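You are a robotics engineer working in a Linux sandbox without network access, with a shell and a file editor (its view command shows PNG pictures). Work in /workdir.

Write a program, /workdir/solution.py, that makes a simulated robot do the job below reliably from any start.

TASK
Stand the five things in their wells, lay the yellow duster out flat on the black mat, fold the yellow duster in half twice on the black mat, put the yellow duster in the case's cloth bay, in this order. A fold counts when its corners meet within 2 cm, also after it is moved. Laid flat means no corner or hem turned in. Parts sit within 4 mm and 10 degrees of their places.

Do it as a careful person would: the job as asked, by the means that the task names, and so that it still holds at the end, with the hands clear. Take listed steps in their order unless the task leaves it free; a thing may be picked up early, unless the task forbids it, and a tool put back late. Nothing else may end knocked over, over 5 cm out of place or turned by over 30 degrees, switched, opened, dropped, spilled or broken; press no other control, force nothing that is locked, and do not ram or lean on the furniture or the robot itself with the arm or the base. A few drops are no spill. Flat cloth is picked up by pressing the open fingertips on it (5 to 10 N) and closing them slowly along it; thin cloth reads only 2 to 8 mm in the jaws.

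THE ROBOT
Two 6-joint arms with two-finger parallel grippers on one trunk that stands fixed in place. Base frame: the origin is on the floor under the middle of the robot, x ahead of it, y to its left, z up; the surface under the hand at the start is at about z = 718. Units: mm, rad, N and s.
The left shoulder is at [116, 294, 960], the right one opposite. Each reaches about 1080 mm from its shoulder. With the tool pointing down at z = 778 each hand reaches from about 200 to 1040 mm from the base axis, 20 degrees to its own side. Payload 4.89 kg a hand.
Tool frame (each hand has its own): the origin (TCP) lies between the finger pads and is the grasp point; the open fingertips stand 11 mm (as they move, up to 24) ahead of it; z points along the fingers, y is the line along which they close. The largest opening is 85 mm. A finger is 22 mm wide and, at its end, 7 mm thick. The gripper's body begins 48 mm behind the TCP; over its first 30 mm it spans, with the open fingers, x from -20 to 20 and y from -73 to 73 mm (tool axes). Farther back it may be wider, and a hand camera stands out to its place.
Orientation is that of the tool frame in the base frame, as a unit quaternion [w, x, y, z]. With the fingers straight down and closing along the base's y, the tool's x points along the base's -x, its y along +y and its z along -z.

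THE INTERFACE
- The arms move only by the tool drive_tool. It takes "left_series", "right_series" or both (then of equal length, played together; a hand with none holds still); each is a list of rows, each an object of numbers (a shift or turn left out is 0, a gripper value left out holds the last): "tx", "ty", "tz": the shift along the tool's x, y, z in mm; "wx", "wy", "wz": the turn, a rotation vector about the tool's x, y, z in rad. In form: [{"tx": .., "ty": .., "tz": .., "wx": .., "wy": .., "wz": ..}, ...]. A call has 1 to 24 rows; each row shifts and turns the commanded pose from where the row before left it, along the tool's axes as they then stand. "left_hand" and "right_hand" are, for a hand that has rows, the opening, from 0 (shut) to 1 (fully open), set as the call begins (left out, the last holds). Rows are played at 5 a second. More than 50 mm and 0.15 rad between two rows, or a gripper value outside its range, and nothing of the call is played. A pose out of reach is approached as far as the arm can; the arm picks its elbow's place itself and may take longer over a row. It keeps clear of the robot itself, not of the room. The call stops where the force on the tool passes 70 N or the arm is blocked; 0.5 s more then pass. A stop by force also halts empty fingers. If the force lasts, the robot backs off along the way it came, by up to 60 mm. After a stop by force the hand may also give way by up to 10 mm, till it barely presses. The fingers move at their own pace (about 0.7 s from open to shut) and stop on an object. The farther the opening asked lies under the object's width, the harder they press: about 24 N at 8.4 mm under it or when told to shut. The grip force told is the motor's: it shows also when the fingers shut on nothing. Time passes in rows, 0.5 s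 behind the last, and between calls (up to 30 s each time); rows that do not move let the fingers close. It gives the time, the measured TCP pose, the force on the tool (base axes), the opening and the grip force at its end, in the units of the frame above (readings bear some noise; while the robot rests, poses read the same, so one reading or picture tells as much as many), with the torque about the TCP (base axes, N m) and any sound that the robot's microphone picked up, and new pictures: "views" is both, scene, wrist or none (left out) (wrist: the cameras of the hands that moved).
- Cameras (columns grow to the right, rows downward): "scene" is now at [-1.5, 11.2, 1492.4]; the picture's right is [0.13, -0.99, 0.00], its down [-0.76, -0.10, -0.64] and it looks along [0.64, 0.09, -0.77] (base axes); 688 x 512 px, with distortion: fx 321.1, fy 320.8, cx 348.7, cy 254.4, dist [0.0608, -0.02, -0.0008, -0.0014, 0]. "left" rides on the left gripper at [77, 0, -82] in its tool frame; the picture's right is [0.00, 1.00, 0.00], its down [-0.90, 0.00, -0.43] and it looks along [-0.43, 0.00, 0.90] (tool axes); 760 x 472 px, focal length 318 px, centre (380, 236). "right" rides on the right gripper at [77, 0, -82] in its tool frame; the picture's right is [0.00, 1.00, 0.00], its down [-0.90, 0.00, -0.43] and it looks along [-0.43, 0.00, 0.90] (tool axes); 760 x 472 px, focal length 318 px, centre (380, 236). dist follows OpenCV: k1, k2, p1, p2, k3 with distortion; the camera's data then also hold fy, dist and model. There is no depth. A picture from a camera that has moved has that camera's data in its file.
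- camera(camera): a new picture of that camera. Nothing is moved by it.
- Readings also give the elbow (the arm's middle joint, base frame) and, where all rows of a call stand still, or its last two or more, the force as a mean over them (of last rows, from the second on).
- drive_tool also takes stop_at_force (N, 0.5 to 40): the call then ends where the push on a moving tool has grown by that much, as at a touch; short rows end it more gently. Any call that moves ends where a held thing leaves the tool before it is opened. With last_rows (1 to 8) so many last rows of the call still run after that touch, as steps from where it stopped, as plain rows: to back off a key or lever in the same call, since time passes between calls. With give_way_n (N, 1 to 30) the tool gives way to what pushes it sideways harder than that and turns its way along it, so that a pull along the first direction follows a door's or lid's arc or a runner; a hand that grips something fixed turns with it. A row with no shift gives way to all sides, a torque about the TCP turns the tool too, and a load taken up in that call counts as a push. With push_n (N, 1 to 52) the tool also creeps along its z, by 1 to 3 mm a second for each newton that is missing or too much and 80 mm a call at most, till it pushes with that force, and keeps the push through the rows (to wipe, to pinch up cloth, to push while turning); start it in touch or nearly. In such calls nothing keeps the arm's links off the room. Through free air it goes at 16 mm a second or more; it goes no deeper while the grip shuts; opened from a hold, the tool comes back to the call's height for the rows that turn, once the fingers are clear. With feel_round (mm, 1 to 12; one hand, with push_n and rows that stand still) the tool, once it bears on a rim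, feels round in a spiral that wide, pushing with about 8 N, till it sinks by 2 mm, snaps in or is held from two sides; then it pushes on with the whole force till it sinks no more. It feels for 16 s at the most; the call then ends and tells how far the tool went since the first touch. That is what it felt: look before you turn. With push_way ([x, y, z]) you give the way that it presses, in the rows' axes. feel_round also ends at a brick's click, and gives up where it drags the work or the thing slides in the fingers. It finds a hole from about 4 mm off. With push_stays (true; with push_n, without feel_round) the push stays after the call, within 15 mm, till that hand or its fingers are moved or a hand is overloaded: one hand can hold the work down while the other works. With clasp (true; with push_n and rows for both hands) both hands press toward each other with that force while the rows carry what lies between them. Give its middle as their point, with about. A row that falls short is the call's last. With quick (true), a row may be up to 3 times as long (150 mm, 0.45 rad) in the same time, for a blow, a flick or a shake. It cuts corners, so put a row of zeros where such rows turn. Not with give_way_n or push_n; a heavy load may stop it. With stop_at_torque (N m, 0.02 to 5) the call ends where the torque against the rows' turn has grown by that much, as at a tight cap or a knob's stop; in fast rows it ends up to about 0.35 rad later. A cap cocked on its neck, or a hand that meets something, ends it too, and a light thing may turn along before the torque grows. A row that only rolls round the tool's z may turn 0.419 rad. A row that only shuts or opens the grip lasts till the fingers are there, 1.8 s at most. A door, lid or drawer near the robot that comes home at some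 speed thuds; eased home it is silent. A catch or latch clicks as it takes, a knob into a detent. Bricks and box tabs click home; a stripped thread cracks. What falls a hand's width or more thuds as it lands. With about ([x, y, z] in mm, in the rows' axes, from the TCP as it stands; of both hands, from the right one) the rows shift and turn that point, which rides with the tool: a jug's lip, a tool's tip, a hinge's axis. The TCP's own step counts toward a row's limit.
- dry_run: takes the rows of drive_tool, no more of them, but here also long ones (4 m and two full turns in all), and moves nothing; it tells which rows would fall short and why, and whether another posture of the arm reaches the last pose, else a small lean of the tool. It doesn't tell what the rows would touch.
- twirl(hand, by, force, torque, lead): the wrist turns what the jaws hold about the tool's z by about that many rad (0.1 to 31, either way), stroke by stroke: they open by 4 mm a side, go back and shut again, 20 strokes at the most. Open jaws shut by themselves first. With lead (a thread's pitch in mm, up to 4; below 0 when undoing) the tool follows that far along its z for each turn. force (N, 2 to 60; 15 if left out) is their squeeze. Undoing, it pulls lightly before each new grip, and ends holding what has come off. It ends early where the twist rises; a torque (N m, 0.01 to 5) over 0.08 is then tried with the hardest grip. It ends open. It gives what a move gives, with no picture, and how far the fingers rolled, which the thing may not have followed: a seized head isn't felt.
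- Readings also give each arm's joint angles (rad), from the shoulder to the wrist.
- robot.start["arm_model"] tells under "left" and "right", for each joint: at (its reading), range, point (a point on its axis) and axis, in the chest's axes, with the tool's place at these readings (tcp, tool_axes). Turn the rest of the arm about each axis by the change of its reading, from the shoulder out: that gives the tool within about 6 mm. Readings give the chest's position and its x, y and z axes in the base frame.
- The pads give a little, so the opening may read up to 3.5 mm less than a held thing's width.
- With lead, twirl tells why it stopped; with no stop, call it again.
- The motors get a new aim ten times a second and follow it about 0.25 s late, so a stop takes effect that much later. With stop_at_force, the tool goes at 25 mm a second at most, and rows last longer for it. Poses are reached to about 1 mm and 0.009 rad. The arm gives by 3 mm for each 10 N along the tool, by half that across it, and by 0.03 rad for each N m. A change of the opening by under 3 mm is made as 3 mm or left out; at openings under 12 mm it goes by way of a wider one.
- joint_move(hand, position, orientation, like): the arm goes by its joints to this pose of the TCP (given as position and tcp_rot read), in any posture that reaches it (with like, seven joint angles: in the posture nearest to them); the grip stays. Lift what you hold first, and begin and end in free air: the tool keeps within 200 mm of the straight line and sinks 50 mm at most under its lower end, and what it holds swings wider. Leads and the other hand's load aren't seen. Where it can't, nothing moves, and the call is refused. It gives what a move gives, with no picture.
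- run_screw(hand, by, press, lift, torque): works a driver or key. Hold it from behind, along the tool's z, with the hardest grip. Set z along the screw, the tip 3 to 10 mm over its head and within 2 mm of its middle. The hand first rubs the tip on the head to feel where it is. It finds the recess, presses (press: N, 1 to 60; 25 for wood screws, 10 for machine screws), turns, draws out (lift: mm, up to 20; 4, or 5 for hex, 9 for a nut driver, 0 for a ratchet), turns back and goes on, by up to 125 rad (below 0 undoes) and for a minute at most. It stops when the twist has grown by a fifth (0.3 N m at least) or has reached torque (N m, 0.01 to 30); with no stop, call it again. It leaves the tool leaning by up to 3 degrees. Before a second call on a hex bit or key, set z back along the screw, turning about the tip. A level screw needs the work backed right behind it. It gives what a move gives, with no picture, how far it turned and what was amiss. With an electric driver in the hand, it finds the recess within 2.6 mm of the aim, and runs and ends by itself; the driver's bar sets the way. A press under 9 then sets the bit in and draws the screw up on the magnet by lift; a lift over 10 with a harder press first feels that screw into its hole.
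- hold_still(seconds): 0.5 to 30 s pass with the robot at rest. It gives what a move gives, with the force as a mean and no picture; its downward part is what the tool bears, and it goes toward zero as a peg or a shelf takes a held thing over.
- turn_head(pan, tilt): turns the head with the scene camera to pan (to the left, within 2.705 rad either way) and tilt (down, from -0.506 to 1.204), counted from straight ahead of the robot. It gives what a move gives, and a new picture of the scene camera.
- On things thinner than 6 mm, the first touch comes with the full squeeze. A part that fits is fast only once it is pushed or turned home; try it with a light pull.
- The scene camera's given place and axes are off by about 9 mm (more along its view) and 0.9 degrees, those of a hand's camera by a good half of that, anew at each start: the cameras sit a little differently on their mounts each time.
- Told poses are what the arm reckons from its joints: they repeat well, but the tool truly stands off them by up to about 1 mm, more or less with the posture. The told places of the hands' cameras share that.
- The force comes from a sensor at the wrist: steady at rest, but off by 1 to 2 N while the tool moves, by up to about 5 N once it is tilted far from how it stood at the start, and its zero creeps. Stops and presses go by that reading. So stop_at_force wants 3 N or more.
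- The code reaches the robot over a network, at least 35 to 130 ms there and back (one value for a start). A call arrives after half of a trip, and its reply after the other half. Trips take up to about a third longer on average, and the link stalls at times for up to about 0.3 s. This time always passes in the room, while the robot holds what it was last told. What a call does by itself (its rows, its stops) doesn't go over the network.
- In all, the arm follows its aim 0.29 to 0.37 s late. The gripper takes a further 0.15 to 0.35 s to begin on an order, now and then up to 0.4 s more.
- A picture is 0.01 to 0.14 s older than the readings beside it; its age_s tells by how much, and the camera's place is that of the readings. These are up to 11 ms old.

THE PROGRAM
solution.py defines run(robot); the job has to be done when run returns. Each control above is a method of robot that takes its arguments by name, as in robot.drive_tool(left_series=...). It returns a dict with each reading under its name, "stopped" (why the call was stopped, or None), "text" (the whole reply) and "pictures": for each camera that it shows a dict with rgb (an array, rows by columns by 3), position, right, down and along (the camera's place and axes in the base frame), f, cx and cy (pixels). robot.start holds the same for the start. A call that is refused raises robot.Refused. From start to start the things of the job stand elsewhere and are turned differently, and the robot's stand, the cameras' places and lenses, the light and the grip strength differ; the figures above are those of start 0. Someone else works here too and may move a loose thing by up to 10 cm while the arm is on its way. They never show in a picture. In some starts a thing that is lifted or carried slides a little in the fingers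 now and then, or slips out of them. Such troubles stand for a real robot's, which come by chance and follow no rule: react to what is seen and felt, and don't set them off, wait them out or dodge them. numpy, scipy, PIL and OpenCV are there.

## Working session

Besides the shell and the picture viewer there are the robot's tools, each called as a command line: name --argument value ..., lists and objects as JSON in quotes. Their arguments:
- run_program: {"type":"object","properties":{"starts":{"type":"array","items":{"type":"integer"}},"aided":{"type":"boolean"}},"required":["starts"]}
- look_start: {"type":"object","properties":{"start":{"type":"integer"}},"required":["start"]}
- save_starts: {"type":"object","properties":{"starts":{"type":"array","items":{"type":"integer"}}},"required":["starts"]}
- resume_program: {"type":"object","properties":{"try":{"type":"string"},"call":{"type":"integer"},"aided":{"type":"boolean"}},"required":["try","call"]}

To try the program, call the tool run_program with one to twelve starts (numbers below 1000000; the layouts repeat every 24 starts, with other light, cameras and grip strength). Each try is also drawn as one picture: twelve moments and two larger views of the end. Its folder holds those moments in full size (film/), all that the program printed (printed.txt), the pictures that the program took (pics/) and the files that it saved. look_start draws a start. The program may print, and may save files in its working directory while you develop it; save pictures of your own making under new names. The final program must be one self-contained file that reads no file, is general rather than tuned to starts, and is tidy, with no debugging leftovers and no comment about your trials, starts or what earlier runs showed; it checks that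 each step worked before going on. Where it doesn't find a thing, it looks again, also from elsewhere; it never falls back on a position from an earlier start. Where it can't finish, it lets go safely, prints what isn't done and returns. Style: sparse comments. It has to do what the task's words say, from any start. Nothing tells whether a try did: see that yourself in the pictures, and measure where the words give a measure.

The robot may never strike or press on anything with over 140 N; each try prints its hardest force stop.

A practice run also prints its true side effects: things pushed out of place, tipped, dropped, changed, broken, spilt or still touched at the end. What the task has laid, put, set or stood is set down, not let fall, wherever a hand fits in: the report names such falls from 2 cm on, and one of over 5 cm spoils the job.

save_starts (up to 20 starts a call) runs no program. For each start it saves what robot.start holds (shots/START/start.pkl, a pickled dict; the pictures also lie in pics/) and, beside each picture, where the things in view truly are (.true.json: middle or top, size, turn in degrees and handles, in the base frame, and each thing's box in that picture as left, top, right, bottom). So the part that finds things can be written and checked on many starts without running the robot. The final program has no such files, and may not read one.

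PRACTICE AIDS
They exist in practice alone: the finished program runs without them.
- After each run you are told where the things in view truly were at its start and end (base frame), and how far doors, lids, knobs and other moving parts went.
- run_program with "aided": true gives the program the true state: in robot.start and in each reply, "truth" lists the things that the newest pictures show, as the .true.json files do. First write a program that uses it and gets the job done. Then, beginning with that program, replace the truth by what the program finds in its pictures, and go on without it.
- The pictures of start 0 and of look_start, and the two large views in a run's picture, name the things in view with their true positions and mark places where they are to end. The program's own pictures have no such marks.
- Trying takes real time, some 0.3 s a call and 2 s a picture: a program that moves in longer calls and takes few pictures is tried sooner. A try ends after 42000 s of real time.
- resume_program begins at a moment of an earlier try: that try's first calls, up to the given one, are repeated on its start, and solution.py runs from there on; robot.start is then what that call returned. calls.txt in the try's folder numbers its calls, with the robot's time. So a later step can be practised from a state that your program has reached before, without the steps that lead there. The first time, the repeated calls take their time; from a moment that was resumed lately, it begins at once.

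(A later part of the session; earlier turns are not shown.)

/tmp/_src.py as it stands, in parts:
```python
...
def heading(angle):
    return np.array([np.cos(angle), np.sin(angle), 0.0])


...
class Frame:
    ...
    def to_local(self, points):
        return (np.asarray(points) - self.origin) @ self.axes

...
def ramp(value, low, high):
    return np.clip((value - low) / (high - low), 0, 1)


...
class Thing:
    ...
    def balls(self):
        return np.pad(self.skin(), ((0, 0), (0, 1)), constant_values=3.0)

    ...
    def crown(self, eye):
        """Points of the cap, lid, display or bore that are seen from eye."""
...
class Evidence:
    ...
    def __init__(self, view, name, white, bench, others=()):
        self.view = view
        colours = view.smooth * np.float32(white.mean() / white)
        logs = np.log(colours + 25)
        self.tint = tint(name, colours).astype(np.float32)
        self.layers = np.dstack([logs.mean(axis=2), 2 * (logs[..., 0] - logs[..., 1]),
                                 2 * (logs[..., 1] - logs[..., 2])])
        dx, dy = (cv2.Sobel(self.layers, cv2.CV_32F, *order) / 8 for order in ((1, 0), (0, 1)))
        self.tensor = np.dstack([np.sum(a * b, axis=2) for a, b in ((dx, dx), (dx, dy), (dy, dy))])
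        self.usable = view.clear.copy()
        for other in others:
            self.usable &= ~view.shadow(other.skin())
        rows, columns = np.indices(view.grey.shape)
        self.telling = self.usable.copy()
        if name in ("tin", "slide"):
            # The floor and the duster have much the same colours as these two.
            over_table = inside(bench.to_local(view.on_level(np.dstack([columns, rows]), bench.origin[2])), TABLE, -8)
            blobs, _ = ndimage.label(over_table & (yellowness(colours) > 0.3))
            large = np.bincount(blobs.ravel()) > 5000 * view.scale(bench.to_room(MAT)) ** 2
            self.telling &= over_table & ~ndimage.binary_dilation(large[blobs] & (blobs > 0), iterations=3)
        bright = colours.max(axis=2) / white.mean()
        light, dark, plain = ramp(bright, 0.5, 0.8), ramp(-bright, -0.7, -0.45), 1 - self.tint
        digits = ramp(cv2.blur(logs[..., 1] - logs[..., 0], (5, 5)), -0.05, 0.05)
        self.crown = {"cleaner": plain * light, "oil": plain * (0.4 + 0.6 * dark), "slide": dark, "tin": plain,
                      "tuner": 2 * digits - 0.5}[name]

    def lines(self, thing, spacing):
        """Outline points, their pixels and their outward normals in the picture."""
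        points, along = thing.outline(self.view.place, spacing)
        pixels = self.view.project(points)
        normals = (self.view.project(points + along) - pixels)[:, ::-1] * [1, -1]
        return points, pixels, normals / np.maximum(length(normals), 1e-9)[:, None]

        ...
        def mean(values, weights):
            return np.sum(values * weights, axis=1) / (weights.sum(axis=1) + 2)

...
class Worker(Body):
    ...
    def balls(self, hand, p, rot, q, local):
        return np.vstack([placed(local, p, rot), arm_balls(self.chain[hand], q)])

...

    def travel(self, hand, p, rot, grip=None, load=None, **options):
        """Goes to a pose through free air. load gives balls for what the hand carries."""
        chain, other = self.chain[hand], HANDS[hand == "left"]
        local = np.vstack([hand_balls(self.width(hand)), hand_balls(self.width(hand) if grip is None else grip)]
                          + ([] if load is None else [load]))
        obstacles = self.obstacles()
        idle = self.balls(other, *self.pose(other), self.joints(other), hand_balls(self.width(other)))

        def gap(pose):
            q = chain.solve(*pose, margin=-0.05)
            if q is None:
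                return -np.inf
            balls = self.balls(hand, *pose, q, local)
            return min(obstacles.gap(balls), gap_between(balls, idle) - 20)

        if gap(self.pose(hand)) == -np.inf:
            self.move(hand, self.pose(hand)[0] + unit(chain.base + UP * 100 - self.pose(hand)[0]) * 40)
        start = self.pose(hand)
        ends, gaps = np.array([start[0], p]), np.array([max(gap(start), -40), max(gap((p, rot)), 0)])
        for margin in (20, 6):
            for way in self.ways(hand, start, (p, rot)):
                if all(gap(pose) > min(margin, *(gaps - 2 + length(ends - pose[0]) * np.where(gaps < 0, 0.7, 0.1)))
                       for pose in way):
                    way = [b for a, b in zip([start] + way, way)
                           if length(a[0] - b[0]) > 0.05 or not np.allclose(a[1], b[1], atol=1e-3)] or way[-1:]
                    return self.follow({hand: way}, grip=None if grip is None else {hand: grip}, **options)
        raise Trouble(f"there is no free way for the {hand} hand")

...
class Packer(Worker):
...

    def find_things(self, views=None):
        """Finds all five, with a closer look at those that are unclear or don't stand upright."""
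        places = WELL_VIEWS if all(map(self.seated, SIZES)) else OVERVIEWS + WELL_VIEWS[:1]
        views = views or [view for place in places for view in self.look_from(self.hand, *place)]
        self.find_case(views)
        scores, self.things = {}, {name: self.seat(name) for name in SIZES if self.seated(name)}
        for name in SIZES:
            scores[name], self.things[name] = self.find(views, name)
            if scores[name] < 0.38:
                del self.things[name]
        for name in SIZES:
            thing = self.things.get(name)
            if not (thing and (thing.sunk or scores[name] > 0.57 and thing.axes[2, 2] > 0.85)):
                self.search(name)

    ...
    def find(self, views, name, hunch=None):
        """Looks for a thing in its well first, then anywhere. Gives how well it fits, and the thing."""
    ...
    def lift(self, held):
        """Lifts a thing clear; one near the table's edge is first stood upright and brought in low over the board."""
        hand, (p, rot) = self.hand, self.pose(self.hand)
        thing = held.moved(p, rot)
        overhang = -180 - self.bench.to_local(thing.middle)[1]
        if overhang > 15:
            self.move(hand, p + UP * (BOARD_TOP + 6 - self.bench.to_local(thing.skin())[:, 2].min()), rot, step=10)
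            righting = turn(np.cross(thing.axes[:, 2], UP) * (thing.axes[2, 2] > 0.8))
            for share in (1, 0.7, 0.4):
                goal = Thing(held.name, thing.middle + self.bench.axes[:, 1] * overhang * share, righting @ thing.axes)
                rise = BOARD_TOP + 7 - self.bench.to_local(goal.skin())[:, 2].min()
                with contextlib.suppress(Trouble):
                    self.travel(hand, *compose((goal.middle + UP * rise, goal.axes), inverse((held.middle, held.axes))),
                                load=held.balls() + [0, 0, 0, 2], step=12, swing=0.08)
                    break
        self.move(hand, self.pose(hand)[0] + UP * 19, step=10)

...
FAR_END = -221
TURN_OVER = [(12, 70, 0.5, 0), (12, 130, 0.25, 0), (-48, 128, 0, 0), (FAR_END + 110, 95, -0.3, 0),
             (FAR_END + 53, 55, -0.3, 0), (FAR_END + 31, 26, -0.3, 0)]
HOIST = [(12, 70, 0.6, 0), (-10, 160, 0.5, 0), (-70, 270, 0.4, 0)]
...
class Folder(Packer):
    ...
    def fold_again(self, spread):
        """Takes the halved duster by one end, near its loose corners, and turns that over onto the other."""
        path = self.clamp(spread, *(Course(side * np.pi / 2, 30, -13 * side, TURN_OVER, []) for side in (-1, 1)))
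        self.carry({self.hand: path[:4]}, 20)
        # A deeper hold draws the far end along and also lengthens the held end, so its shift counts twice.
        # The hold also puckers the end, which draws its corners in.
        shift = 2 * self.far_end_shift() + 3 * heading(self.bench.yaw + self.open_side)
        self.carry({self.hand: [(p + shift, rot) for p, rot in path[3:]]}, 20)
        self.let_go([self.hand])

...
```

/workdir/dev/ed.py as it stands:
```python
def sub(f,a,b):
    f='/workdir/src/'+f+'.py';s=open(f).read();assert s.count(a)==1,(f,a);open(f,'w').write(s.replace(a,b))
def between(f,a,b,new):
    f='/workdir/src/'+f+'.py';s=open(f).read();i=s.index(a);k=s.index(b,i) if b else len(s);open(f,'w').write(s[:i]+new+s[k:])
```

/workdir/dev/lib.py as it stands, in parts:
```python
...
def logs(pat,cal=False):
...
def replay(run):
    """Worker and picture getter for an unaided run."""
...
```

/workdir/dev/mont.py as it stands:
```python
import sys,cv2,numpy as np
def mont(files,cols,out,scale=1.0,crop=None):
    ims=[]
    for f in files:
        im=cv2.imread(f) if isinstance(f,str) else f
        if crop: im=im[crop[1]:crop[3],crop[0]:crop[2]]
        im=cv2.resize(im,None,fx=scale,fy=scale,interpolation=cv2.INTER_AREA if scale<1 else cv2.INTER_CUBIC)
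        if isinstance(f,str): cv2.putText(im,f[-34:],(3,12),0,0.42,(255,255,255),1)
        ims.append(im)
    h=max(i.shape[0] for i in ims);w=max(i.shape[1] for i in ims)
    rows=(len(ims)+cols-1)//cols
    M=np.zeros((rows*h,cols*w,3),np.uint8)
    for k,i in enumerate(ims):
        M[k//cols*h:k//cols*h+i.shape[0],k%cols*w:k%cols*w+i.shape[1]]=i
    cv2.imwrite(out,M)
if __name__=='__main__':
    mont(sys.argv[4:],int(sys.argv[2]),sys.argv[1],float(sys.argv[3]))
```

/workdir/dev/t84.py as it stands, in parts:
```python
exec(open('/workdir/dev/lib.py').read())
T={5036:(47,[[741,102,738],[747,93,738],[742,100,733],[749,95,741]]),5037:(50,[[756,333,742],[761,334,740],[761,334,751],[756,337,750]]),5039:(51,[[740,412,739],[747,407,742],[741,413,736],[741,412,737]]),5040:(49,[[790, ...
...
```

```bash
cd /workdir; cat > dev/t85.py <<'E'
exec(open('/workdir/dev/lib.py').read())
w,pic=replay('108_start5038')
for k in ('slide','tin','oil'):
    s,t=w.find([pic(46),pic(47)],k);print(k,round(s,2),w.bench.to_local(t.middle),t.axes[:,2])
E
python dev/t85.py; python - <<'E'
exec(open('dev/ed.py').read())
sub('d_things','''        self.telling = self.usable.copy()
        if name''','''        bright = colours.max(axis=2) / white.mean()
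        light, dark, plain = ramp(bright, 0.5, 0.8), ramp(-bright, -0.7, -0.45), 1 - self.tint
        digits = ramp(cv2.blur(logs[..., 1] - logs[..., 0], (5, 5)), -0.05, 0.05)
        self.crown = {"cleaner": plain * light, "oil": plain * (0.4 + 0.6 * dark), "slide": dark, "tin": plain,
                      "tuner": 2 * digits - 0.5}[name]
        self.telling = self.usable.copy()
        if name''')
between('d_things','            self.telling &= over_table','    def lines(','''            duster = large[blobs] & (blobs > 0)
            self.telling &= over_table & ~ndimage.binary_dilation(duster, iterations=3)
            self.crown[duster] = 0

''')
sub('d_things','''        rows, columns = np.indices(view.grey.shape)
        bright''','        bright')
sub('d_things','''as these two.
''','''as these two.
            rows, columns = np.indices(view.grey.shape)
''')
sub('f_job','grip=None, load=None, **options):\n        """Goes to a pose through free air. load gives balls for what the hand carries."""','grip=None, load=None, margins=(20, 6), **options):\n        """Goes to a pose through free air, by the widest of the margins. load gives balls for what the hand carries."""')
sub('f_job','for margin in (20, 6):','for margin in margins:')
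sub('g_pack','load=held.balls() + [0, 0, 0, 2], step=12, swing=0.08)','load=held.balls(), margins=[1], step=12, swing=0.08)')
sub('h_fold','(FAR_END + 53, 55, -0.3, 0), (FAR_END + 31, 26, -0.3, 0)','(FAR_END + 51, 55, -0.3, 0), (FAR_END + 29, 26, -0.3, 0)')
sub('h_fold','+ 3 * heading(self.bench.yaw','+ 5 * heading(self.bench.yaw')
E
python dev/t85.py; cat dev/kp.py
```

```text
slide 0.23 [150.46 -29.55  10.62] [-0.74  0.67  0.04]
tin 0.22 [132.    32.5   56.26] [ 0.22 -0.5   0.84]
oil 0.15 [273.41  15.    33.5 ] [0.03 0.04 1.  ]
slide 0.23 [150.46 -29.55  10.62] [-0.74  0.67  0.04]
tin 0.22 [132.    32.5   56.26] [ 0.22 -0.5   0.84]
oil 0.15 [273.41  15.    33.5 ] [0.03 0.04 1.  ]
# kinematic run of the packing plan on true poses
exec(open('/workdir/dev/kin.py').read().split('\nif __name')[0])
def things(n):
    T=truth(n);return {k:Thing(k,np.array(T[v]['centre'],float),turn(UP*np.radians(T[v]['yaw']))) for k,v in NAMES.items() if v in T}
def sim(n):
    w=fake(n);w.things=things(n);todo=list(w.things);t0=time.time()
    for k in SIZES:
        if k not in w.things: w.things[k]=w.seat(k)
    def pick(name,pose,o,wd):
        w.travel(w.hand,pose[0]+unit(UP-pose[1][:,2])*65,pose[1],grip=o);w.move(w.hand,*pose,grip=wd)
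        w.log.append('%s(%d,e%.2f'%(name,np.degrees(np.arccos(min(1,-pose[1][2,2]))),w.joints(w.hand)[2]))
        h=w.things.pop(name).moved(*inverse(pose));w.lift(h);return h
    def put(h,wd,pose,goal):
        try: w.travel(w.hand,pose[0]+UP*(goal.sunk+24),pose[1],load=h.balls())
        except Trouble: w.log.append('!way')
        w.move(w.hand,*pose);w.log.append('>e%.2f)'%w.joints(w.hand)[2]+'* '[goal.sunk>0]);w.things[h.name]=goal;w.move(w.hand,pose[0]+unit(UP*1.5-pose[1][:,2])*60)
    sc=w.slide_case
    def slide(s): r=sc(s);w.log.append('case%s%s '%((s@w.case.axes)[:2].round(),r));return r
    w.pick,w.put,w.slide_case=pick,put,slide;sh=collections.Counter()
    try:
        w.park(w.idle)
        for _ in range(14):
            if all(map(w.seated,SIZES)):
                if w.home is not None: w.slide_case(w.home-w.case.origin)
                break
            w.pack_next(sh)
        else: w.log.append('!LOOP')
    except Trouble as e: w.log.append('!'+str(e))
    return '%d %s %ds'%(n,''.join(w.log),time.time()-t0)
if __name__=='__main__':
    for n in map(int,sys.argv[1:]): print(sim(n),flush=True)
```

```bash
cd /workdir && diff -r dev/src_108 src; cat dev/b.sh; wc -l src/*.py
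```

```text
diff -r dev/src_108/d_things.py src/d_things.py
165c165,169
<         rows, columns = np.indices(view.grey.shape)
---
>         bright = colours.max(axis=2) / white.mean()
>         light, dark, plain = ramp(bright, 0.5, 0.8), ramp(-bright, -0.7, -0.45), 1 - self.tint
>         digits = ramp(cv2.blur(logs[..., 1] - logs[..., 0], (5, 5)), -0.05, 0.05)
>         self.crown = {"cleaner": plain * light, "oil": plain * (0.4 + 0.6 * dark), "slide": dark, "tin": plain,
>                       "tuner": 2 * digits - 0.5}[name]
168a173
>             rows, columns = np.indices(view.grey.shape)
172,177c177,179
<             self.telling &= over_table & ~ndimage.binary_dilation(large[blobs] & (blobs > 0), iterations=3)
<         bright = colours.max(axis=2) / white.mean()
<         light, dark, plain = ramp(bright, 0.5, 0.8), ramp(-bright, -0.7, -0.45), 1 - self.tint
<         digits = ramp(cv2.blur(logs[..., 1] - logs[..., 0], (5, 5)), -0.05, 0.05)
<         self.crown = {"cleaner": plain * light, "oil": plain * (0.4 + 0.6 * dark), "slide": dark, "tin": plain,
<                       "tuner": 2 * digits - 0.5}[name]
---
>             duster = large[blobs] & (blobs > 0)
>             self.telling &= over_table & ~ndimage.binary_dilation(duster, iterations=3)
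>             self.crown[duster] = 0
diff -r dev/src_108/f_job.py src/f_job.py
65,66c65,66
<     def travel(self, hand, p, rot, grip=None, load=None, **options):
<         """Goes to a pose through free air. load gives balls for what the hand carries."""
---
>     def travel(self, hand, p, rot, grip=None, load=None, margins=(20, 6), **options):
>         """Goes to a pose through free air, by the widest of the margins. load gives balls for what the hand carries."""
84c84
<         for margin in (20, 6):
---
>         for margin in margins:
diff -r dev/src_108/g_pack.py src/g_pack.py
205c205
<                                 load=held.balls() + [0, 0, 0, 2], step=12, swing=0.08)
---
>                                 load=held.balls(), margins=[1], step=12, swing=0.08)
diff -r dev/src_108/h_fold.py src/h_fold.py
22c22
<              (FAR_END + 53, 55, -0.3, 0), (FAR_END + 31, 26, -0.3, 0)]
---
>              (FAR_END + 51, 55, -0.3, 0), (FAR_END + 29, 26, -0.3, 0)]
331c331
<         shift = 2 * self.far_end_shift() + 3 * heading(self.bench.yaw + self.open_side)
---
>         shift = 2 * self.far_end_shift() + 5 * heading(self.bench.yaw + self.open_side)
Only in src: x_s.py
#!/bin/bash
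cd /workdir; cat src/[a-w]_*.py > solution.py; [ $# -gt 0 ] && cat src/x_trace.py >> solution.py; for x in "$@"; do cat src/x_$x.py >> solution.py; done; python -m py_compile solution.py
   192 src/a_base.py
   115 src/b_view.py
   262 src/c_space.py
   318 src/d_things.py
   174 src/e_cloth.py
   163 src/f_job.py
   396 src/g_pack.py
   383 src/h_fold.py
    30 src/i_run.py
    10 src/x_all.py
    18 src/x_c1.py
     7 src/x_c2.py
    10 src/x_c3.py
    47 src/x_common.py
    23 src/x_dry.py
    14 src/x_e.py
     7 src/x_e2.py
    30 src/x_exp1.py
    28 src/x_exp2.py
    14 src/x_exp3.py
    21 src/x_exp4.py
    24 src/x_exp5.py
    25 src/x_exp6.py
    16 src/x_exp7.py
    17 src/x_exp8.py
    19 src/x_f2.py
    20 src/x_g.py
     4 src/x_go.py
    66 src/x_h.py
     3 src/x_k.py
     9 src/x_m.py
    20 src/x_p1.py
    33 src/x_p2.py
    33 src/x_p3.py
    28 src/x_p4.py
    14 src/x_p5.py
     9 src/x_p6.py
     5 src/x_pack.py
    10 src/x_r.py
    24 src/x_rel.py
     2 src/x_s.py
    73 src/x_trace.py
  2716 total
```

```bash
cd /workdir && cat dev/kp.py; cat src/g_pack.py
```

```text
# kinematic run of the packing plan on true poses
exec(open('/workdir/dev/kin.py').read().split('\nif __name')[0])
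def things(n):
    T=truth(n);return {k:Thing(k,np.array(T[v]['centre'],float),turn(UP*np.radians(T[v]['yaw']))) for k,v in NAMES.items() if v in T}
def sim(n):
    w=fake(n);w.things=things(n);todo=list(w.things);t0=time.time()
    for k in SIZES:
        if k not in w.things: w.things[k]=w.seat(k)
    def pick(name,pose,o,wd):
        w.travel(w.hand,pose[0]+unit(UP-pose[1][:,2])*65,pose[1],grip=o);w.move(w.hand,*pose,grip=wd)
        w.log.append('%s(%d,e%.2f'%(name,np.degrees(np.arccos(min(1,-pose[1][2,2]))),w.joints(w.hand)[2]))
        h=w.things.pop(name).moved(*inverse(pose));w.lift(h);return h
    def put(h,wd,pose,goal):
        try: w.travel(w.hand,pose[0]+UP*(goal.sunk+24),pose[1],load=h.balls())
        except Trouble: w.log.append('!way')
        w.move(w.hand,*pose);w.log.append('>e%.2f)'%w.joints(w.hand)[2]+'* '[goal.sunk>0]);w.things[h.name]=goal;w.move(w.hand,pose[0]+unit(UP*1.5-pose[1][:,2])*60)
    sc=w.slide_case
    def slide(s): r=sc(s);w.log.append('case%s%s '%((s@w.case.axes)[:2].round(),r));return r
    w.pick,w.put,w.slide_case=pick,put,slide;sh=collections.Counter()
    try:
        w.park(w.idle)
        for _ in range(14):
            if all(map(w.seated,SIZES)):
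                if w.home is not None: w.slide_case(w.home-w.case.origin)
                break
            w.pack_next(sh)
        else: w.log.append('!LOOP')
    except Trouble as e: w.log.append('!'+str(e))
    return '%d %s %ds'%(n,''.join(w.log),time.time()-t0)
if __name__=='__main__':
    for n in map(int,sys.argv[1:]): print(sim(n),flush=True)


# ---------------------------------------------------------------- standing the things in their wells

WELL_VIEWS = [((-170, 0, 60), 270, 2.9), ((-170, 0, 60), 270, 1.7)]
# How far above a thing's foot the fingers end.
GRIP_LEVEL = {"tin": 21.5, "cleaner": 42, "oil": 31, "slide": 33, "tuner": 24}


def grips_from_above(name):
    """Ways to hold a thing to stand it up: the tool's pose in the thing's frame, the width held, and a cost.

    At arm's length a box is taken by its near end, even askew, since the jaws turn it straight.
    """
    size = SIZES[name]
    leans = np.radians([0, -12, 12, -24, 24, -36, 36, -47, -57, -66, -78, -90])
    holds = list(itertools.product(leans, (17, 11, 6), range(1 if name in PROFILES else 2)))
    holds += [] if name in PROFILES else itertools.product(np.radians([-47, -52, -57]), (0, -7, -12), (0, -0.1, 0.1))
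    for lean, inset, side in holds:
        rot, width = facing(side * np.pi / 2, lean), size[1 - round(side)]
        height = GRIP_LEVEL[name] + inset * np.cos(lean) + 9 * abs(np.sin(lean)) - size[2] / 2
        cost = lean ** 2 + (17 - inset) / 15 + 3 * abs(side - round(side))
        if lean or inset == 17:
            yield (UP * height - rot[:, 2] * (tip_reach(width) - inset), rot), width, cost


def grips_from_beside(name):
    size = SIZES[name]
    leans, sides = np.radians([0, -15, 15, -30, 30, -51, 51]), range(0, 4, 4 if name in PROFILES else 1)
    for lean, way, height, side in itertools.product(leans, (-1, 1), (-5, -15, 8), sides):
        rot, width = facing(side * np.pi / 2, way * np.pi / 2 + lean), size[1 - side % 2]
        yield (UP * height - rot[:, 2] * (tip_reach(width) - 8), rot), width, lean ** 2 + abs(height + 5) / 15


class Packer(Worker):

    def seat(self, name, case=None):
        case = case or self.case
        middle = case.to_room([*WELLS[name][:2], WELL_FLOOR + SIZES[name][2] / 2])
        return Thing(name, middle, case.axes, FOAM_TOP - WELL_FLOOR)

    def seated(self, name):
        return name in self.things and self.things[name].sunk > 0

    def evidence(self, views, name, thing=None):
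        others = [other for other in self.things.values() if other.name != name]
        return [Evidence(view, name, self.white, self.bench,
                         [other for other in others
                          if not thing or length(other.middle - view.place) < length(thing.middle - view.place)])
                for view in views]

    def find_case(self, views):
        """Looks for the case, which is loose, where it was and then, if its rim fits badly, farther off."""
        def likeness(fit):
            case, share = fit
            return share + 0.3 * (fit is fits[0]) + sum(
                max(fitness(self.evidence(views, name), self.seat(name, case))[0],
                    fit_case(case, sights, [name], (3,), with_rim=False)[1]) for name in WELLS)

        sights = [(view, view.clear) for view in views]
        fits = [fit_case(self.case, sights, [], (9, 4, 2))]
        if fits[0][1] < 0.7:
            guesses = [match_sketch(view, self.case, RIM[:2], (195, 120), FOAM_TOP, 130,
                                    np.radians(np.arange(-36, 37, 3)), 4)[1] for view in views[:2]]
            fits += [fit_case(guess, sights, [], (9, 4, 2)) for guess in guesses]
            fits = [max(fits, key=likeness)]
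        if fits[0][1] > 0.35:
            self.case = fits[0][0]

    def find_things(self, views=None):
        """Finds all five, with a closer look at those that are unclear or don't stand upright."""
        places = WELL_VIEWS if all(map(self.seated, SIZES)) else OVERVIEWS + WELL_VIEWS[:1]
        views = views or [view for place in places for view in self.look_from(self.hand, *place)]
        self.find_case(views)
        scores, self.things = {}, {name: self.seat(name) for name in SIZES if self.seated(name)}
        for name in SIZES:
            scores[name], self.things[name] = self.find(views, name)
            if scores[name] < 0.38:
                del self.things[name]
        for name in SIZES:
            thing = self.things.get(name)
            if not (thing and (thing.sunk or scores[name] > 0.57 and thing.axes[2, 2] > 0.85)):
                self.search(name)

    def search(self, name):
        """Looks closely where a thing seems to be, and then all over the bench."""
        hunch, best = self.things.pop(name, None), 0.42
        spots = [(-280, -190, 30), (120, -190, 30), (-80, -40, 30), (-330, 30, 0), (-150, 170, 0), (100, 150, 0), MAT]
        for count, spot in enumerate([self.bench.to_local(hunch.middle)] + spots if hunch else spots):
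            views = [view for yaw in (-0.9, 0.9)
                     for view in self.look_from(self.hand, spot, 260, np.pi / 2 + yaw, 0.15)]
            score, thing = self.find(views, name, hunch) if views else (0, None)
            if score > best:
                best, self.things[name] = score, thing
            if best > (0.48 if hunch and count == 0 else 0.55):
                return

    def find(self, views, name, hunch=None):
        """Looks for a thing in its well first, then anywhere. Gives how well it fits, and the thing."""
        def home(thing):
            offset = thing.middle - seat.middle
            return length(offset) < 8 and offset[2] < 4.5 and abs(thing.axes[2, 2]) > 0.985

        seat = self.seat(name)
        evidence = self.evidence(views, name, seat)
        fits = [snap(evidence, Thing(name, seat.middle + UP * rise, seat.axes, seat.sunk - rise), (4, 3, 2, 1),
                     (3, 3, 3, 0.1, 0.1, 0.1)) for rise in (0, 6, 12, 18)]
        score, thing = max(((fitness(evidence, fit)[0], fit) for fit in fits), key=lambda pair: pair[0])
        if score < 0.47 or not home(thing):
            free = find_thing(self.evidence(views, name), name, self.bench, self.clearance, hunch)
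            score, thing = free if free[0] > score + 0.05 * home(thing) else (score, thing)
        return score, seat if home(thing) else Thing(name, thing.middle, thing.axes)

    def access(self, thing, grip, openings, obstacles, picking):
        """The best turn about a thing's own axis to reach it with a grip: (cost, tool pose, opening), or None."""
        chain, options = self.chain[self.hand], []
        axes = thing.axes
        if thing.round:
            axes = tool_axes(axes[:, 2], np.cross(UP, axes[:, 2]) if abs(axes[2, 2]) < 0.99 else self.bench.axes[:, 1])
        for angle in np.linspace(0, 2 * np.pi, 36 if thing.round else 2, endpoint=False):
            p, rot = compose((thing.middle, axes @ turn(UP * angle)), grip)
            back = unit(UP - rot[:, 2]) * 65 if picking else UP * 40
            joints = [chain.solve(p + back * k, rot, margin=0.03) for k in (0, 0.5, 1)]
            if any(q is None for q in joints) or np.abs(joints[0] - joints[2]).max() > 1:
                continue
            q = joints[0]
            strain = (2 * ramp(-q[2], -0.6, 0) ** 2 + 0.05 * abs(q[5]) + 0.5 * ramp(abs(q[5]), 2.85, 3.05)
                      + ramp(abs(np.cos(q[4])), 0.5, 1) + (1 + rot[2, 2]))
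            for narrower, opening in enumerate(openings):
                local = hand_balls(opening)
                balls = [self.balls(self.hand, p + back * k, rot, q, local) for k, q in zip((0, 0.5, 1), joints)]
                balls = np.vstack(balls + [placed(hand_balls(openings[-1] - 8), p, rot)])
                balls[:, 3] += np.minimum(balls[:, 3] - 3.7, 20) * 0.3
                gap = obstacles.gap(balls)
                if gap > 0.5:
                    options.append((strain + 3 / (gap + 1.5) + 0.15 * narrower, (p, rot), opening))
                if gap > 12:
                    break
        return min(options, key=lambda option: option[0], default=None)

    def plan(self, name, goal):
        """The best way to bring a thing to a goal: (cost, pick pose, opening, place pose, width), or None."""
        thing, plans = self.things[name], []
        others = [other for other in self.things.values() if other is not thing]
        if any(goal.meets(other) or other.meets(goal) for other in others):
            return None
        obstacles = self.obstacles(others)
        for start in [thing] + (thing.twins() if name == "slide" and thing.axes[2, 2] < 0.5 else []):
            for grip, width, cost in grips_from_above(name) if goal.axes[2, 2] > 0.5 else grips_from_beside(name):
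                if plans and cost > min(plan[0] for plan in plans):
                    continue
                place = self.access(goal, grip, [width + 10], obstacles, False)
                pick = place and self.access(start, grip, [width + 26, width + 16, width + 8], obstacles, True)
                if pick:
                    plans.append((cost + place[0] + pick[0], pick[1], pick[2], place[1], width))
        return min(plans, key=lambda plan: plan[0], default=None)

    def as_expected(self, view, near):
        """Whether the things about a place, as far as a picture shows them well, are still where they were."""
        for name, thing in self.things.items():
            evidence = self.evidence([view], name, thing)
            if not thing.sunk and length(thing.middle - near) < 200 and evidence[0].scores(thing)[1] > 0.7:
                if fitness(evidence, snap(evidence, thing, (3, 2, 1), (1, 1, 1, 0.03, 0.03, 0.03))) < 0.25:
                    return False
        return True

    def pick(self, name, pose, opening, width):
        """Takes a thing up. Returns it as it lies in the tool's frame."""
        hand, thing = self.hand, self.things[name]
        p, rot = pose
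        back = unit(UP - rot[:, 2])
        self.travel(hand, p + back * 65, rot, grip=opening)
        view = self.look(hand)
        if not self.as_expected(view, thing.middle):
            raise Trouble("something has been moved")
        seen = snap(self.evidence([view], name, thing), thing, (3, 2, 1), (0.5, 0.5, 0.05, 0.002, 0.002, 0.02))
        p, rot = compose((seen.middle, seen.axes), compose(inverse((thing.middle, thing.axes)), pose))
        if self.move(hand, p, rot, stop_at_force=8):
            self.move(hand, p + back * 65, rot)
            raise Trouble(f"the fingers met something at the {name}")
        self.jaws({hand: width + 3}, rows=2)
        self.jaws({hand: width - 12}, rows=3)
        if abs(self.width(hand) - width + 1) > 4:
            self.jaws({hand: opening}, rows=3)
            self.move(hand, p + back * 65, rot)
            raise Trouble(f"the {name} was missed")
        del self.things[name]
        held = seen.moved(*inverse(self.pose(hand)))
        self.lift(held)
        return held

    def lift(self, held):
        """Lifts a thing clear; one near the table's edge is first stood upright and brought in low over the board."""
        hand, (p, rot) = self.hand, self.pose(self.hand)
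        thing = held.moved(p, rot)
        overhang = -180 - self.bench.to_local(thing.middle)[1]
        if overhang > 15:
            self.move(hand, p + UP * (BOARD_TOP + 6 - self.bench.to_local(thing.skin())[:, 2].min()), rot, step=10)
            righting = turn(np.cross(thing.axes[:, 2], UP) * (thing.axes[2, 2] > 0.8))
            for share in (1, 0.7, 0.4):
                goal = Thing(held.name, thing.middle + self.bench.axes[:, 1] * overhang * share, righting @ thing.axes)
                rise = BOARD_TOP + 7 - self.bench.to_local(goal.skin())[:, 2].min()
                with contextlib.suppress(Trouble):
                    self.travel(hand, *compose((goal.middle + UP * rise, goal.axes), inverse((held.middle, held.axes))),
                                load=held.balls(), margins=[1], step=12, swing=0.08)
                    break
        self.move(hand, self.pose(hand)[0] + UP * 19, step=10)

    def in_hand(self, held, width):
        """Looks how a thing now lies in the fingers; it may have slid and turned between the pads."""
        def slid(angle, depth):
            thing = Thing(held.name, held.middle + sight * depth, turn(rot[:, 1] * angle) @ held.axes)
            scores = fitness(evidence, thing, shifts)
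            return scores.max(), thing.moved(shifts[scores.argmax()])

        def likelihood(thing):
            return fitness(evidence, thing)[0] - 0.004 * length(thing.skin() - held.skin()).mean()

        if self.width(self.hand) < width - 5:
            raise Trouble(f"the {held.name} slipped from the fingers")
        view = self.look(self.hand)
        evidence = [Evidence(view, held.name, self.white, self.bench)]
        p, rot = view.tool
        squared = tool_axes(held.axes[:, 2] * [1, 0, 1], np.array([0, 1.0, 0]))
        if not held.round:
            squared = max((squared @ turn(UP * k * np.pi / 2) for k in range(4)), key=lambda a: np.sum(a * held.axes))
        held = Thing(held.name, held.middle * [1, 0, 1], squared).moved(p, rot)
        sight = unit(held.middle - view.place)
        shifts = np.cross(sight, rot[:, 1]) * np.arange(-15, 15.1, 0.5)[:, None]
        tries = [slid(angle, depth) for angle in np.radians(np.arange(-28, 29, 3.5)) for depth in range(-14, 15, 2)]
        guesses = [held] + [thing for _, thing in sorted(tries, key=lambda pair: -pair[0])[:8]]
        fits = [snap(evidence, guess, (1.5, 1, 0.7), (1, 0.1, 1, 0.002, 0.02, 0.002), rot) for guess in guesses]
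        return max(fits, key=likelihood).moved(*inverse(view.tool)), view

    def put(self, held, width, pose, goal):
        """Carries a thing to its goal and sets it down there, or else on a free spot."""
        hand, name = self.hand, held.name
        for attempt in range(8):
            try:
                if attempt == 5:
                    goal, pose = self.refuge(held, width)
                self.travel(hand, pose[0] + UP * (goal.sunk + 24), pose[1], load=held.balls(), step=35)
            except Trouble:
                continue
            self.jaws({hand: width - 12})
            held, view = self.in_hand(held, width)
            goal = self.well_in(view, held) if goal.sunk else goal
            before, pose = pose, self.aligned(held, pose[1], goal)
            if length(pose[0] - before[0]) < 6 and self.lower(pose, goal.sunk):
                break
        else:
            self.move(hand, at_height(self.pose(hand)[0], self.bench.origin[2] + 30), stop_at_force=6)
            goal = held.moved(*self.pose(hand))
        self.jaws({hand: width + 9}, rows=4)
        self.things[name] = goal
        p, rot = self.pose(hand)
        self.move(hand, p + unit(UP * 1.5 - rot[:, 2]) * 60, step=25)

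    def well_in(self, view, held):
        """The seat for a held thing, as the picture from above its well shows it."""
        usable = view.clear.copy()
        for thing in [*self.things.values(), held.moved(*view.tool)]:
            usable &= ~ndimage.binary_dilation(view.shadow(thing.skin(around=24)), iterations=2)
        empty = [name for name in WELLS if not self.seated(name)]
        case, share = fit_case(self.case, [(view, usable)], empty, (7, 3.5, 2))
        if share > 0.4:
            self.case = fit_case(case, [(view, usable)], [held.name], (2.5, 1.5), with_rim=False)[0]
        else:
            self.find_case([view])
        return self.seat(held.name)

    def lower(self, pose, depth):
        """Lowers what is held to a pose, feeling for the hole if it meets the rim. Returns whether it got there."""
        hand, (p, rot) = self.hand, pose
        self.move(hand, p + UP * (depth + 5), rot, step=10)
        self.move(hand, p - UP * 3, rot, step=2.5, stop_at_force=7)
        if depth and self.pose(hand)[0][2] > p[2] + 4:
            self.drive(**{hand + "_series": [STILL]}, push_n=8, feel_round=4, push_way=(-rot[2]).tolist())
        if self.pose(hand)[0][2] < p[2] + (4 if depth else 8):
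            return True
        self.move(hand, self.pose(hand)[0] + UP * 25, step=10)
        return False

    @staticmethod
    def aligned(held, rot, goal):
        """The tool pose, with axes near rot, that brings a held thing to the goal."""
        axes = rot @ held.axes
        if held.round:
            axes = tool_axes(goal.axes[:, 2], axes[:, 1])
        else:
            axes = goal.axes @ turn(UP * np.pi * (axes[:, 0] @ goal.axes[:, 0] < 0))
        return compose((goal.middle, axes), inverse((held.middle, held.axes)))

    def free_spots(self, thing, lying):
        """Poses on the board, clear of the rest, that stand a thing up or lay it, best with its top toward the arm."""
        others = np.array([other.middle for other in self.things.values() if other.name != thing.name] + [0 * UP])
        places = self.bench.to_room([(x, -208 if thing.axes[2, 2] > 0.95 else -185, BOARD_TOP)
                                     for x in range(-130, 81, 35)])
        places = sorted(places[~inside(self.case.to_local(places), CASE, 45)], key=lambda p: -length(others - p).min())
        lying = lying and abs(thing.axes[2, 2]) < 0.7
        for share, place in itertools.product((1, 0.5, 0) if lying else (0,), places[:4]):
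            axes = self.bench.axes
            if lying:
                swing = wrap(bearing(self.chain[self.hand].base - place) - bearing(thing.axes[:, 2]))
                axes = turn(UP * swing * share) @ tool_axes(at_height(thing.axes[:, 2], 0), thing.axes[:, 1])
            if length(others - place).min() > 70:
                yield Thing(thing.name, place - UP * Thing(thing.name, 0 * UP, axes).skin(around=36)[:, 2].min(), axes)

    def refuge(self, held, width):
        """A free spot for a held thing, and the tool's pose there."""
        grip, now = inverse((held.middle, held.axes)), held.moved(*self.pose(self.hand))
        for goal in itertools.chain(self.free_spots(now, False), self.free_spots(now, True)):
            place = self.access(goal, grip, [width + 10], self.obstacles(), False)
            if place:
                return goal, place[1]
        raise Trouble(f"there is no place to set the {held.name} down")

    def open_wells(self, filled, case=None):
        """The wells that a hand can get at while these are filled."""
        obstacles = self.obstacles([self.seat(name, case) for name in filled], case)
        return {name for name in WELLS if name not in filled and any(
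            self.access(self.seat(name, case), grip, [width + 10], obstacles, False)
            for grip, width, _ in grips_from_above(name))}

    def slide_case(self, shift):
        """Slides the case along the board by its front wall. Returns whether there was room for that."""
        hand, moved = self.hand, Frame(self.case.origin + shift, self.case.yaw)
        if any(inside(moved.to_local(thing.skin()), CASE, 4).any() for thing in self.things.values() if not thing.sunk):
            return False
        things = Obstacles([thing.solid() for thing in self.things.values()])
        for x, roll in itertools.product((-45, -10, 25, 60), (np.pi, 0)):
            p, rot = self.case.to_room([x, -112, 50]), facing(self.case.yaw + roll)
            states = [(q, rot, self.chain[hand].solve(q, rot)) for q in p + [0 * UP, UP * 70, shift, shift + UP * 70]]
            if all(state[2] is not None and things.gap(self.balls(hand, *state, hand_balls(26))) > 3
                   for state in states):
                self.travel(hand, p + UP * 70, rot, grip=26)
                if not self.move(hand, p, rot, stop_at_force=8):
                    self.jaws({hand: 0}, rows=4)
                    self.move(hand, p + shift, rot, stop_at_force=30)
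                    self.case = Frame(self.case.origin + at_height(self.pose(hand)[0] - p, 0), self.case.yaw)
                    self.things.update({name: self.seat(name) for name in filter(self.seated, SIZES)})
                    self.jaws({hand: 26}, rows=4)
                self.move(hand, self.pose(hand)[0] + UP * 70, step=25)
                return True
        return False

    def draw_case_in(self, filled):
        """Brings the case nearer if an empty well is out of reach. Returns whether it did."""
        for way, distance in itertools.product([(0.25, -1, 0), (0.85, -0.5, 0)] @ self.case.axes.T, range(0, 66, 5)):
            if len(self.open_wells(filled, Frame(self.case.origin + way * distance, self.case.yaw))) + len(filled) == 5:
                self.home = self.case.origin if self.home is None and distance else self.home
                return distance > 0 and self.slide_case(way * (distance + 6))
        return False

    def bring(self, goals):
        """Takes a thing to the first of these goals that can be reached. Returns that goal, if any."""
        for goal in goals:
            plan = self.plan(goal.name, goal)
            if plan:
                _, pick, opening, place, width = plan
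                self.put(self.pick(goal.name, pick, opening, width), width, place, goal)
                return goal
        return None

    def pack_next(self, shifted):
        """Stands a thing in its well unless that bars another, or else makes room. Returns whether it seated one."""
        done = list(filter(self.seated, WELLS))
        waiting = [name for name in GRIP_LEVEL if name in self.things and name not in done]
        reachable = self.open_wells(done)
        goal = self.bring(self.seat(name) for name in waiting if self.open_wells(done + [name]) == reachable - {name})
        if goal or self.draw_case_in(done):
            return bool(goal) and self.seated(goal.name)
        spots = (spot for times, lying, name in itertools.product(range(3), (False, True), waiting)
                 if shifted[name] == times for spot in self.free_spots(self.things[name], lying))
        goal = self.bring(spots) or self.bring(map(self.seat, waiting))
        if not goal:
            raise Trouble("what is left can't be reached" if waiting else "what is left is not to be seen")
        shifted[goal.name] += not goal.sunk
        return self.seated(goal.name)

    def pack(self, views):
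        shifted = collections.Counter()
        for _ in range(20):
            self.find_things(views)
            views = None
            try:
                if all(map(self.seated, SIZES)):
                    home, self.home = self.home, None
                    if home is None or not self.slide_case(home - self.case.origin):
                        return
                while not all(map(self.seated, SIZES)) and self.pack_next(shifted):
                    pass
            except Trouble as trouble:
                print(f"Looking again: {trouble}.")
        if not all(map(self.seated, SIZES)):
            raise Trouble("not in its well: " + ", ".join(name for name in SIZES if not self.seated(name)))
```

```bash
cd /workdir && cp dev/src_108/d_things.py src/d_things.py && cat src/f_job.py && dev/b.sh && awk 'length>120' solution.py; (timeout 500 python dev/kp.py 5038 5008 5041 5036 > dev/kp1.txt 2>&1 &) ; timeout 500 python dev/kp.py 5037 5039 5040 5042; sleep 20; cat dev/kp1.txt
```

```text
# ---------------------------------------------------------------- moving and looking

OVERVIEWS = [((-70, -160, 30), 400, np.pi / 2), ((-20, -180, 30), 340, np.pi / 2 + 0.65, 0.15),
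             ((-160, -170, 30), 340, np.pi / 2 - 0.7, 0.15)]
DETOURS = np.mgrid[290:720:70, -560:561:70, 840:1200:85].reshape(3, -1).T


class Worker(Body):
    """The robot at the bench: finds it, looks about and moves clear of what stands there."""

    def __init__(self, robot):
        super().__init__(robot)
        self.mount = {hand: np.zeros(6) for hand in HANDS}
        self.bench = self.case = self.home = self.white = self.hand = self.idle = None
        self.things = {}

    def look(self, camera):
        picture = self.robot.camera(camera=camera)["pictures"][camera]
        if camera == "scene":
            return View(picture)
        return View(picture, self.mount[camera], self.pose(camera), self.width(camera))

    def obstacles(self, things=None, case=None):
        solids = [block(self.bench, box) for box in [TABLE, BOARD] + POST + DESK]
        solids += [block(case or self.case or self.bench, box) for box in [CASE] + WALLS]
        return Obstacles(solids + [thing.solid() for thing in (self.things.values() if things is None else things)])

    def clearance(self, points, grow=0.0):
        """How high points are over the table, the board or the case."""
        on_bench, on_case = self.bench.to_local(points), self.case.to_local(points)
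        level = np.where(inside(on_bench, TABLE), 0.0, -200.0)
        level[inside(on_bench, BOARD, grow)] = BOARD_TOP
        for box in [CASE] + WALLS:
            level[inside(on_case, box, grow)] = box[5]
        return on_bench[..., 2] - level

    def balls(self, hand, p, rot, q, local):
        return np.vstack([placed(local, p, rot), arm_balls(self.chain[hand], q)])

    def leg(self, hand, start, goal, bend=0, straight=True):
        """Poses from start to goal, turning so that no joint passes its end, and bent toward the shoulder."""
        chain, way = self.chain[hand], [start]
        first, last = (chain.solve(*end, margin=-0.05) for end in (start, goal))
        if first is not None and last is not None:
            count = int(max(np.abs(last - first).max() / 0.12, (length(goal[0] - start[0]) + bend) / 35)) + 2
            for share in np.linspace(0, 1, count)[1:-1]:
                p, rot = chain.forward(first + (last - first) * share)[:2]
                p = start[0] + (goal[0] - start[0]) * share if straight else p
                way.append((p + unit(at_height(chain.base - p, 0)) * bend * np.sin(np.pi * share), rot))
        return way + [goal]

    def ways(self, hand, start, goal):
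        """Ways between two poses: the low and straight ones first, detours last."""
        for bend, rise, straight in itertools.product((0, 80, 170), (None, 0, 40, 90, 160, 240), (True, False)):
            level = max(start[0][2], goal[0][2]) + (rise or 0)
            ends = [start, goal] if rise is None else [(at_height(p, level), rot) for p, rot in (start, goal)]
            yield self.leg(hand, *ends, bend, straight) + [goal]
        direct = self.leg(hand, start, goal)
        for p in sorted(DETOURS, key=lambda p: length(p - start[0]) + length(p - goal[0]))[:150]:
            for _, rot in (direct[len(direct) // 2], start, goal):
                yield self.leg(hand, start, (p, rot)) + self.leg(hand, (p, rot), goal)

    def travel(self, hand, p, rot, grip=None, load=None, margins=(20, 6), **options):
        """Goes to a pose through free air, by the widest of the margins. load gives balls for what the hand carries."""
        chain, other = self.chain[hand], HANDS[hand == "left"]
        local = np.vstack([hand_balls(self.width(hand)), hand_balls(self.width(hand) if grip is None else grip)]
                          + ([] if load is None else [load]))
        obstacles = self.obstacles()
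        idle = self.balls(other, *self.pose(other), self.joints(other), hand_balls(self.width(other)))

        def gap(pose):
            q = chain.solve(*pose, margin=-0.05)
            if q is None:
                return -np.inf
            balls = self.balls(hand, *pose, q, local)
            return min(obstacles.gap(balls), gap_between(balls, idle) - 20)

        if gap(self.pose(hand)) == -np.inf:
            self.move(hand, self.pose(hand)[0] + unit(chain.base + UP * 100 - self.pose(hand)[0]) * 40)
        start = self.pose(hand)
        ends, gaps = np.array([start[0], p]), np.array([max(gap(start), -40), max(gap((p, rot)), 0)])
        for margin in margins:
            for way in self.ways(hand, start, (p, rot)):
                if all(gap(pose) > min(margin, *(gaps - 2 + length(ends - pose[0]) * np.where(gaps < 0, 0.7, 0.1)))
                       for pose in way):
                    way = [b for a, b in zip([start] + way, way)
                           if length(a[0] - b[0]) > 0.05 or not np.allclose(a[1], b[1], atol=1e-3)] or way[-1:]
                    return self.follow({hand: way}, grip=None if grip is None else {hand: grip}, **options)
        raise Trouble(f"there is no free way for the {hand} hand")

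    def vantage(self, hand, target, distance, yaw, lean=0.0):
        """A pose within reach, as near as may be to the one asked, from which the hand's camera sees the target."""
        chain, obstacles = self.chain[hand], self.obstacles()
        outward = unit(at_height(target - chain.base, 0))
        for farther, tip in itertools.product((0, 50, 110), np.arange(0, 0.9, 0.08)):
            rot = turn(np.cross(outward, UP) * tip) @ facing(yaw, lean)
            p = target - rot @ (LENS + unit([-0.36, 0, 0.93]) * (distance + farther))
            q = chain.solve(p, rot, margin=0.25)
            if q is not None and obstacles.gap(self.balls(hand, p, rot, q, hand_balls(85))) > 25:
                return p, rot
        return None

    def look_from(self, hand, target, distance, yaw, lean=0.0):
        """Pictures of a place on the bench: one, or none where the hand can't get there."""
        pose = self.vantage(hand, self.bench.to_room(target), distance, self.bench.yaw + yaw, lean)
        with contextlib.suppress(Trouble):
            if pose and not self.travel(hand, *pose, grip=85):
                self.jaws({hand: 85})
                return [self.look(hand)]
        return []

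    def rest(self, hand):
        """A pose that keeps a hand out of the way: out to its side, or drawn in if the post stands there."""
        chain = self.chain[hand]
        poses = [(np.array([x, np.sign(chain.base[1]) * y, 1080]), facing(0.0))
                 for x, y in ((480, 560), (420, 300), (285, 260))]
        swept = np.vstack([self.balls(hand, *pose, chain.solve(*pose), hand_balls(85)) for pose in poses])
        return poses[0 if self.obstacles().gap(swept) > 20 else -1]

    def park(self, hand):
        self.travel(hand, *self.rest(hand))

    def find_bench(self):
        view = View(self.robot.start["pictures"]["scene"])
        guess = Frame([750, 0, 721], 0.0)
        for pan in (0.0, -0.5, 0.5, None):
            score, self.bench = match_sketch(view, guess, (130, -20), (465, 245), 0, 600,
                                             np.radians(np.arange(0, 360, 4)), 12)
            if score > 0.52:
                self.bench = match_sketch(view, self.bench, (130, -20), (465, 245), 0, 20,
                                          np.radians(np.arange(-4, 4.1)), 4)[1]
                return
            if pan is not None:
                self.reading = self.robot.turn_head(pan=pan, tilt=0.87)
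                view = self.look("scene")
        raise Trouble("the case and the mat are not to be seen")

    def survey(self):
        """Finds the bench exactly, and with it how the working hand's camera sits. Returns the pictures taken."""
        self.find_bench()
        wells = self.bench.to_room([-180, 0, 0])
        self.hand, self.idle = sorted(HANDS, key=lambda h: length(wells - self.chain[h].base))
        with contextlib.suppress(Trouble):
            self.park(self.idle)
        sightings = []
        for place in [OVERVIEWS[0], (MAT, 430, np.pi / 2), OVERVIEWS[1], ((-185, -5, 43), 200, 2.4), OVERVIEWS[2]]:
            middle, half = (MAT, (235, 235)) if place[0] is MAT else ((-110, 0, FOAM_TOP), (175, 140))
            for view in self.look_from(self.hand, *place):
                score, seeming = match_sketch(view, self.bench, middle[:2], half, middle[2], 40 if sightings else 80,
                                              np.radians(np.arange(-4, 4.1)), 2.5)
                if score > 0.4:
                    self.bench = self.bench if sightings else seeming
                    sightings.append((view, seeming, middle))
        if len(sightings) < 3:
            raise Trouble("the case is not to be seen from close by")
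        self.mount[self.hand], self.bench = calibrate(sightings, self.bench)
        self.case = self.bench
        views = [view for view, _, _ in sightings]
        table = self.bench.grid(np.arange(-250, 100, 10), np.arange(190, 260, 10))
        self.white = np.median(np.vstack([v.sample(v.smooth, table)[v.sample(v.clear, table) > 0.5] for v in views]), 0)
        return views
5037 tin(11,e2.18>e0.60) cleaner(24,e1.68>e0.48) oil(11,e1.73>e0.50) slide(0,e0.80>e0.58) tuner(11,e0.67>e0.96)  3s
5039 tin(11,e1.41>e0.66) cleaner(24,e1.83>e0.59) oil(11,e2.12>e0.64) slide(0,e0.55>e0.68) tuner(0,e1.76>e0.77)  4s
5040 tin(24,e1.53>e0.71) cleaner(36,e1.68>e0.51) oil(24,e1.86>e0.59) slide(11,e1.74>e0.72) tuner(0,e1.78>e0.51)  3s
5042 tin(24,e1.70>e0.48) cleaner(46,e1.52>e0.43) oil(36,e1.98>e0.65) slide(11,e0.91>e0.51) tuner(11,e1.63>e0.59)  3s
5038 tin(24,e2.05>e0.72) cleaner(36,e1.88>e0.60) oil(24,e1.24>e0.72) slide(11,e1.34>e0.79) tuner(11,e0.90>e0.80)  9s
5008 tin(0,e1.70>e0.58) cleaner(11,e1.98>e0.60) oil(0,e1.92>e0.63) slide(0,e1.42>e0.95) tuner(0,e0.76>e0.98)  4s
5041 tin(24,e2.11>e0.33) cleaner(46,e0.58>e0.31) oil(36,e1.26>e0.65) slide(12,e0.99>e0.45) tuner(24,e0.64>e0.75)  3s
5036 tin(11,e2.07>e0.60) cleaner(24,e1.95>e0.38) oil(24,e1.61>e0.68) slide(11,e1.54>e0.86) tuner(0,e0.53>e0.76)  3s
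```

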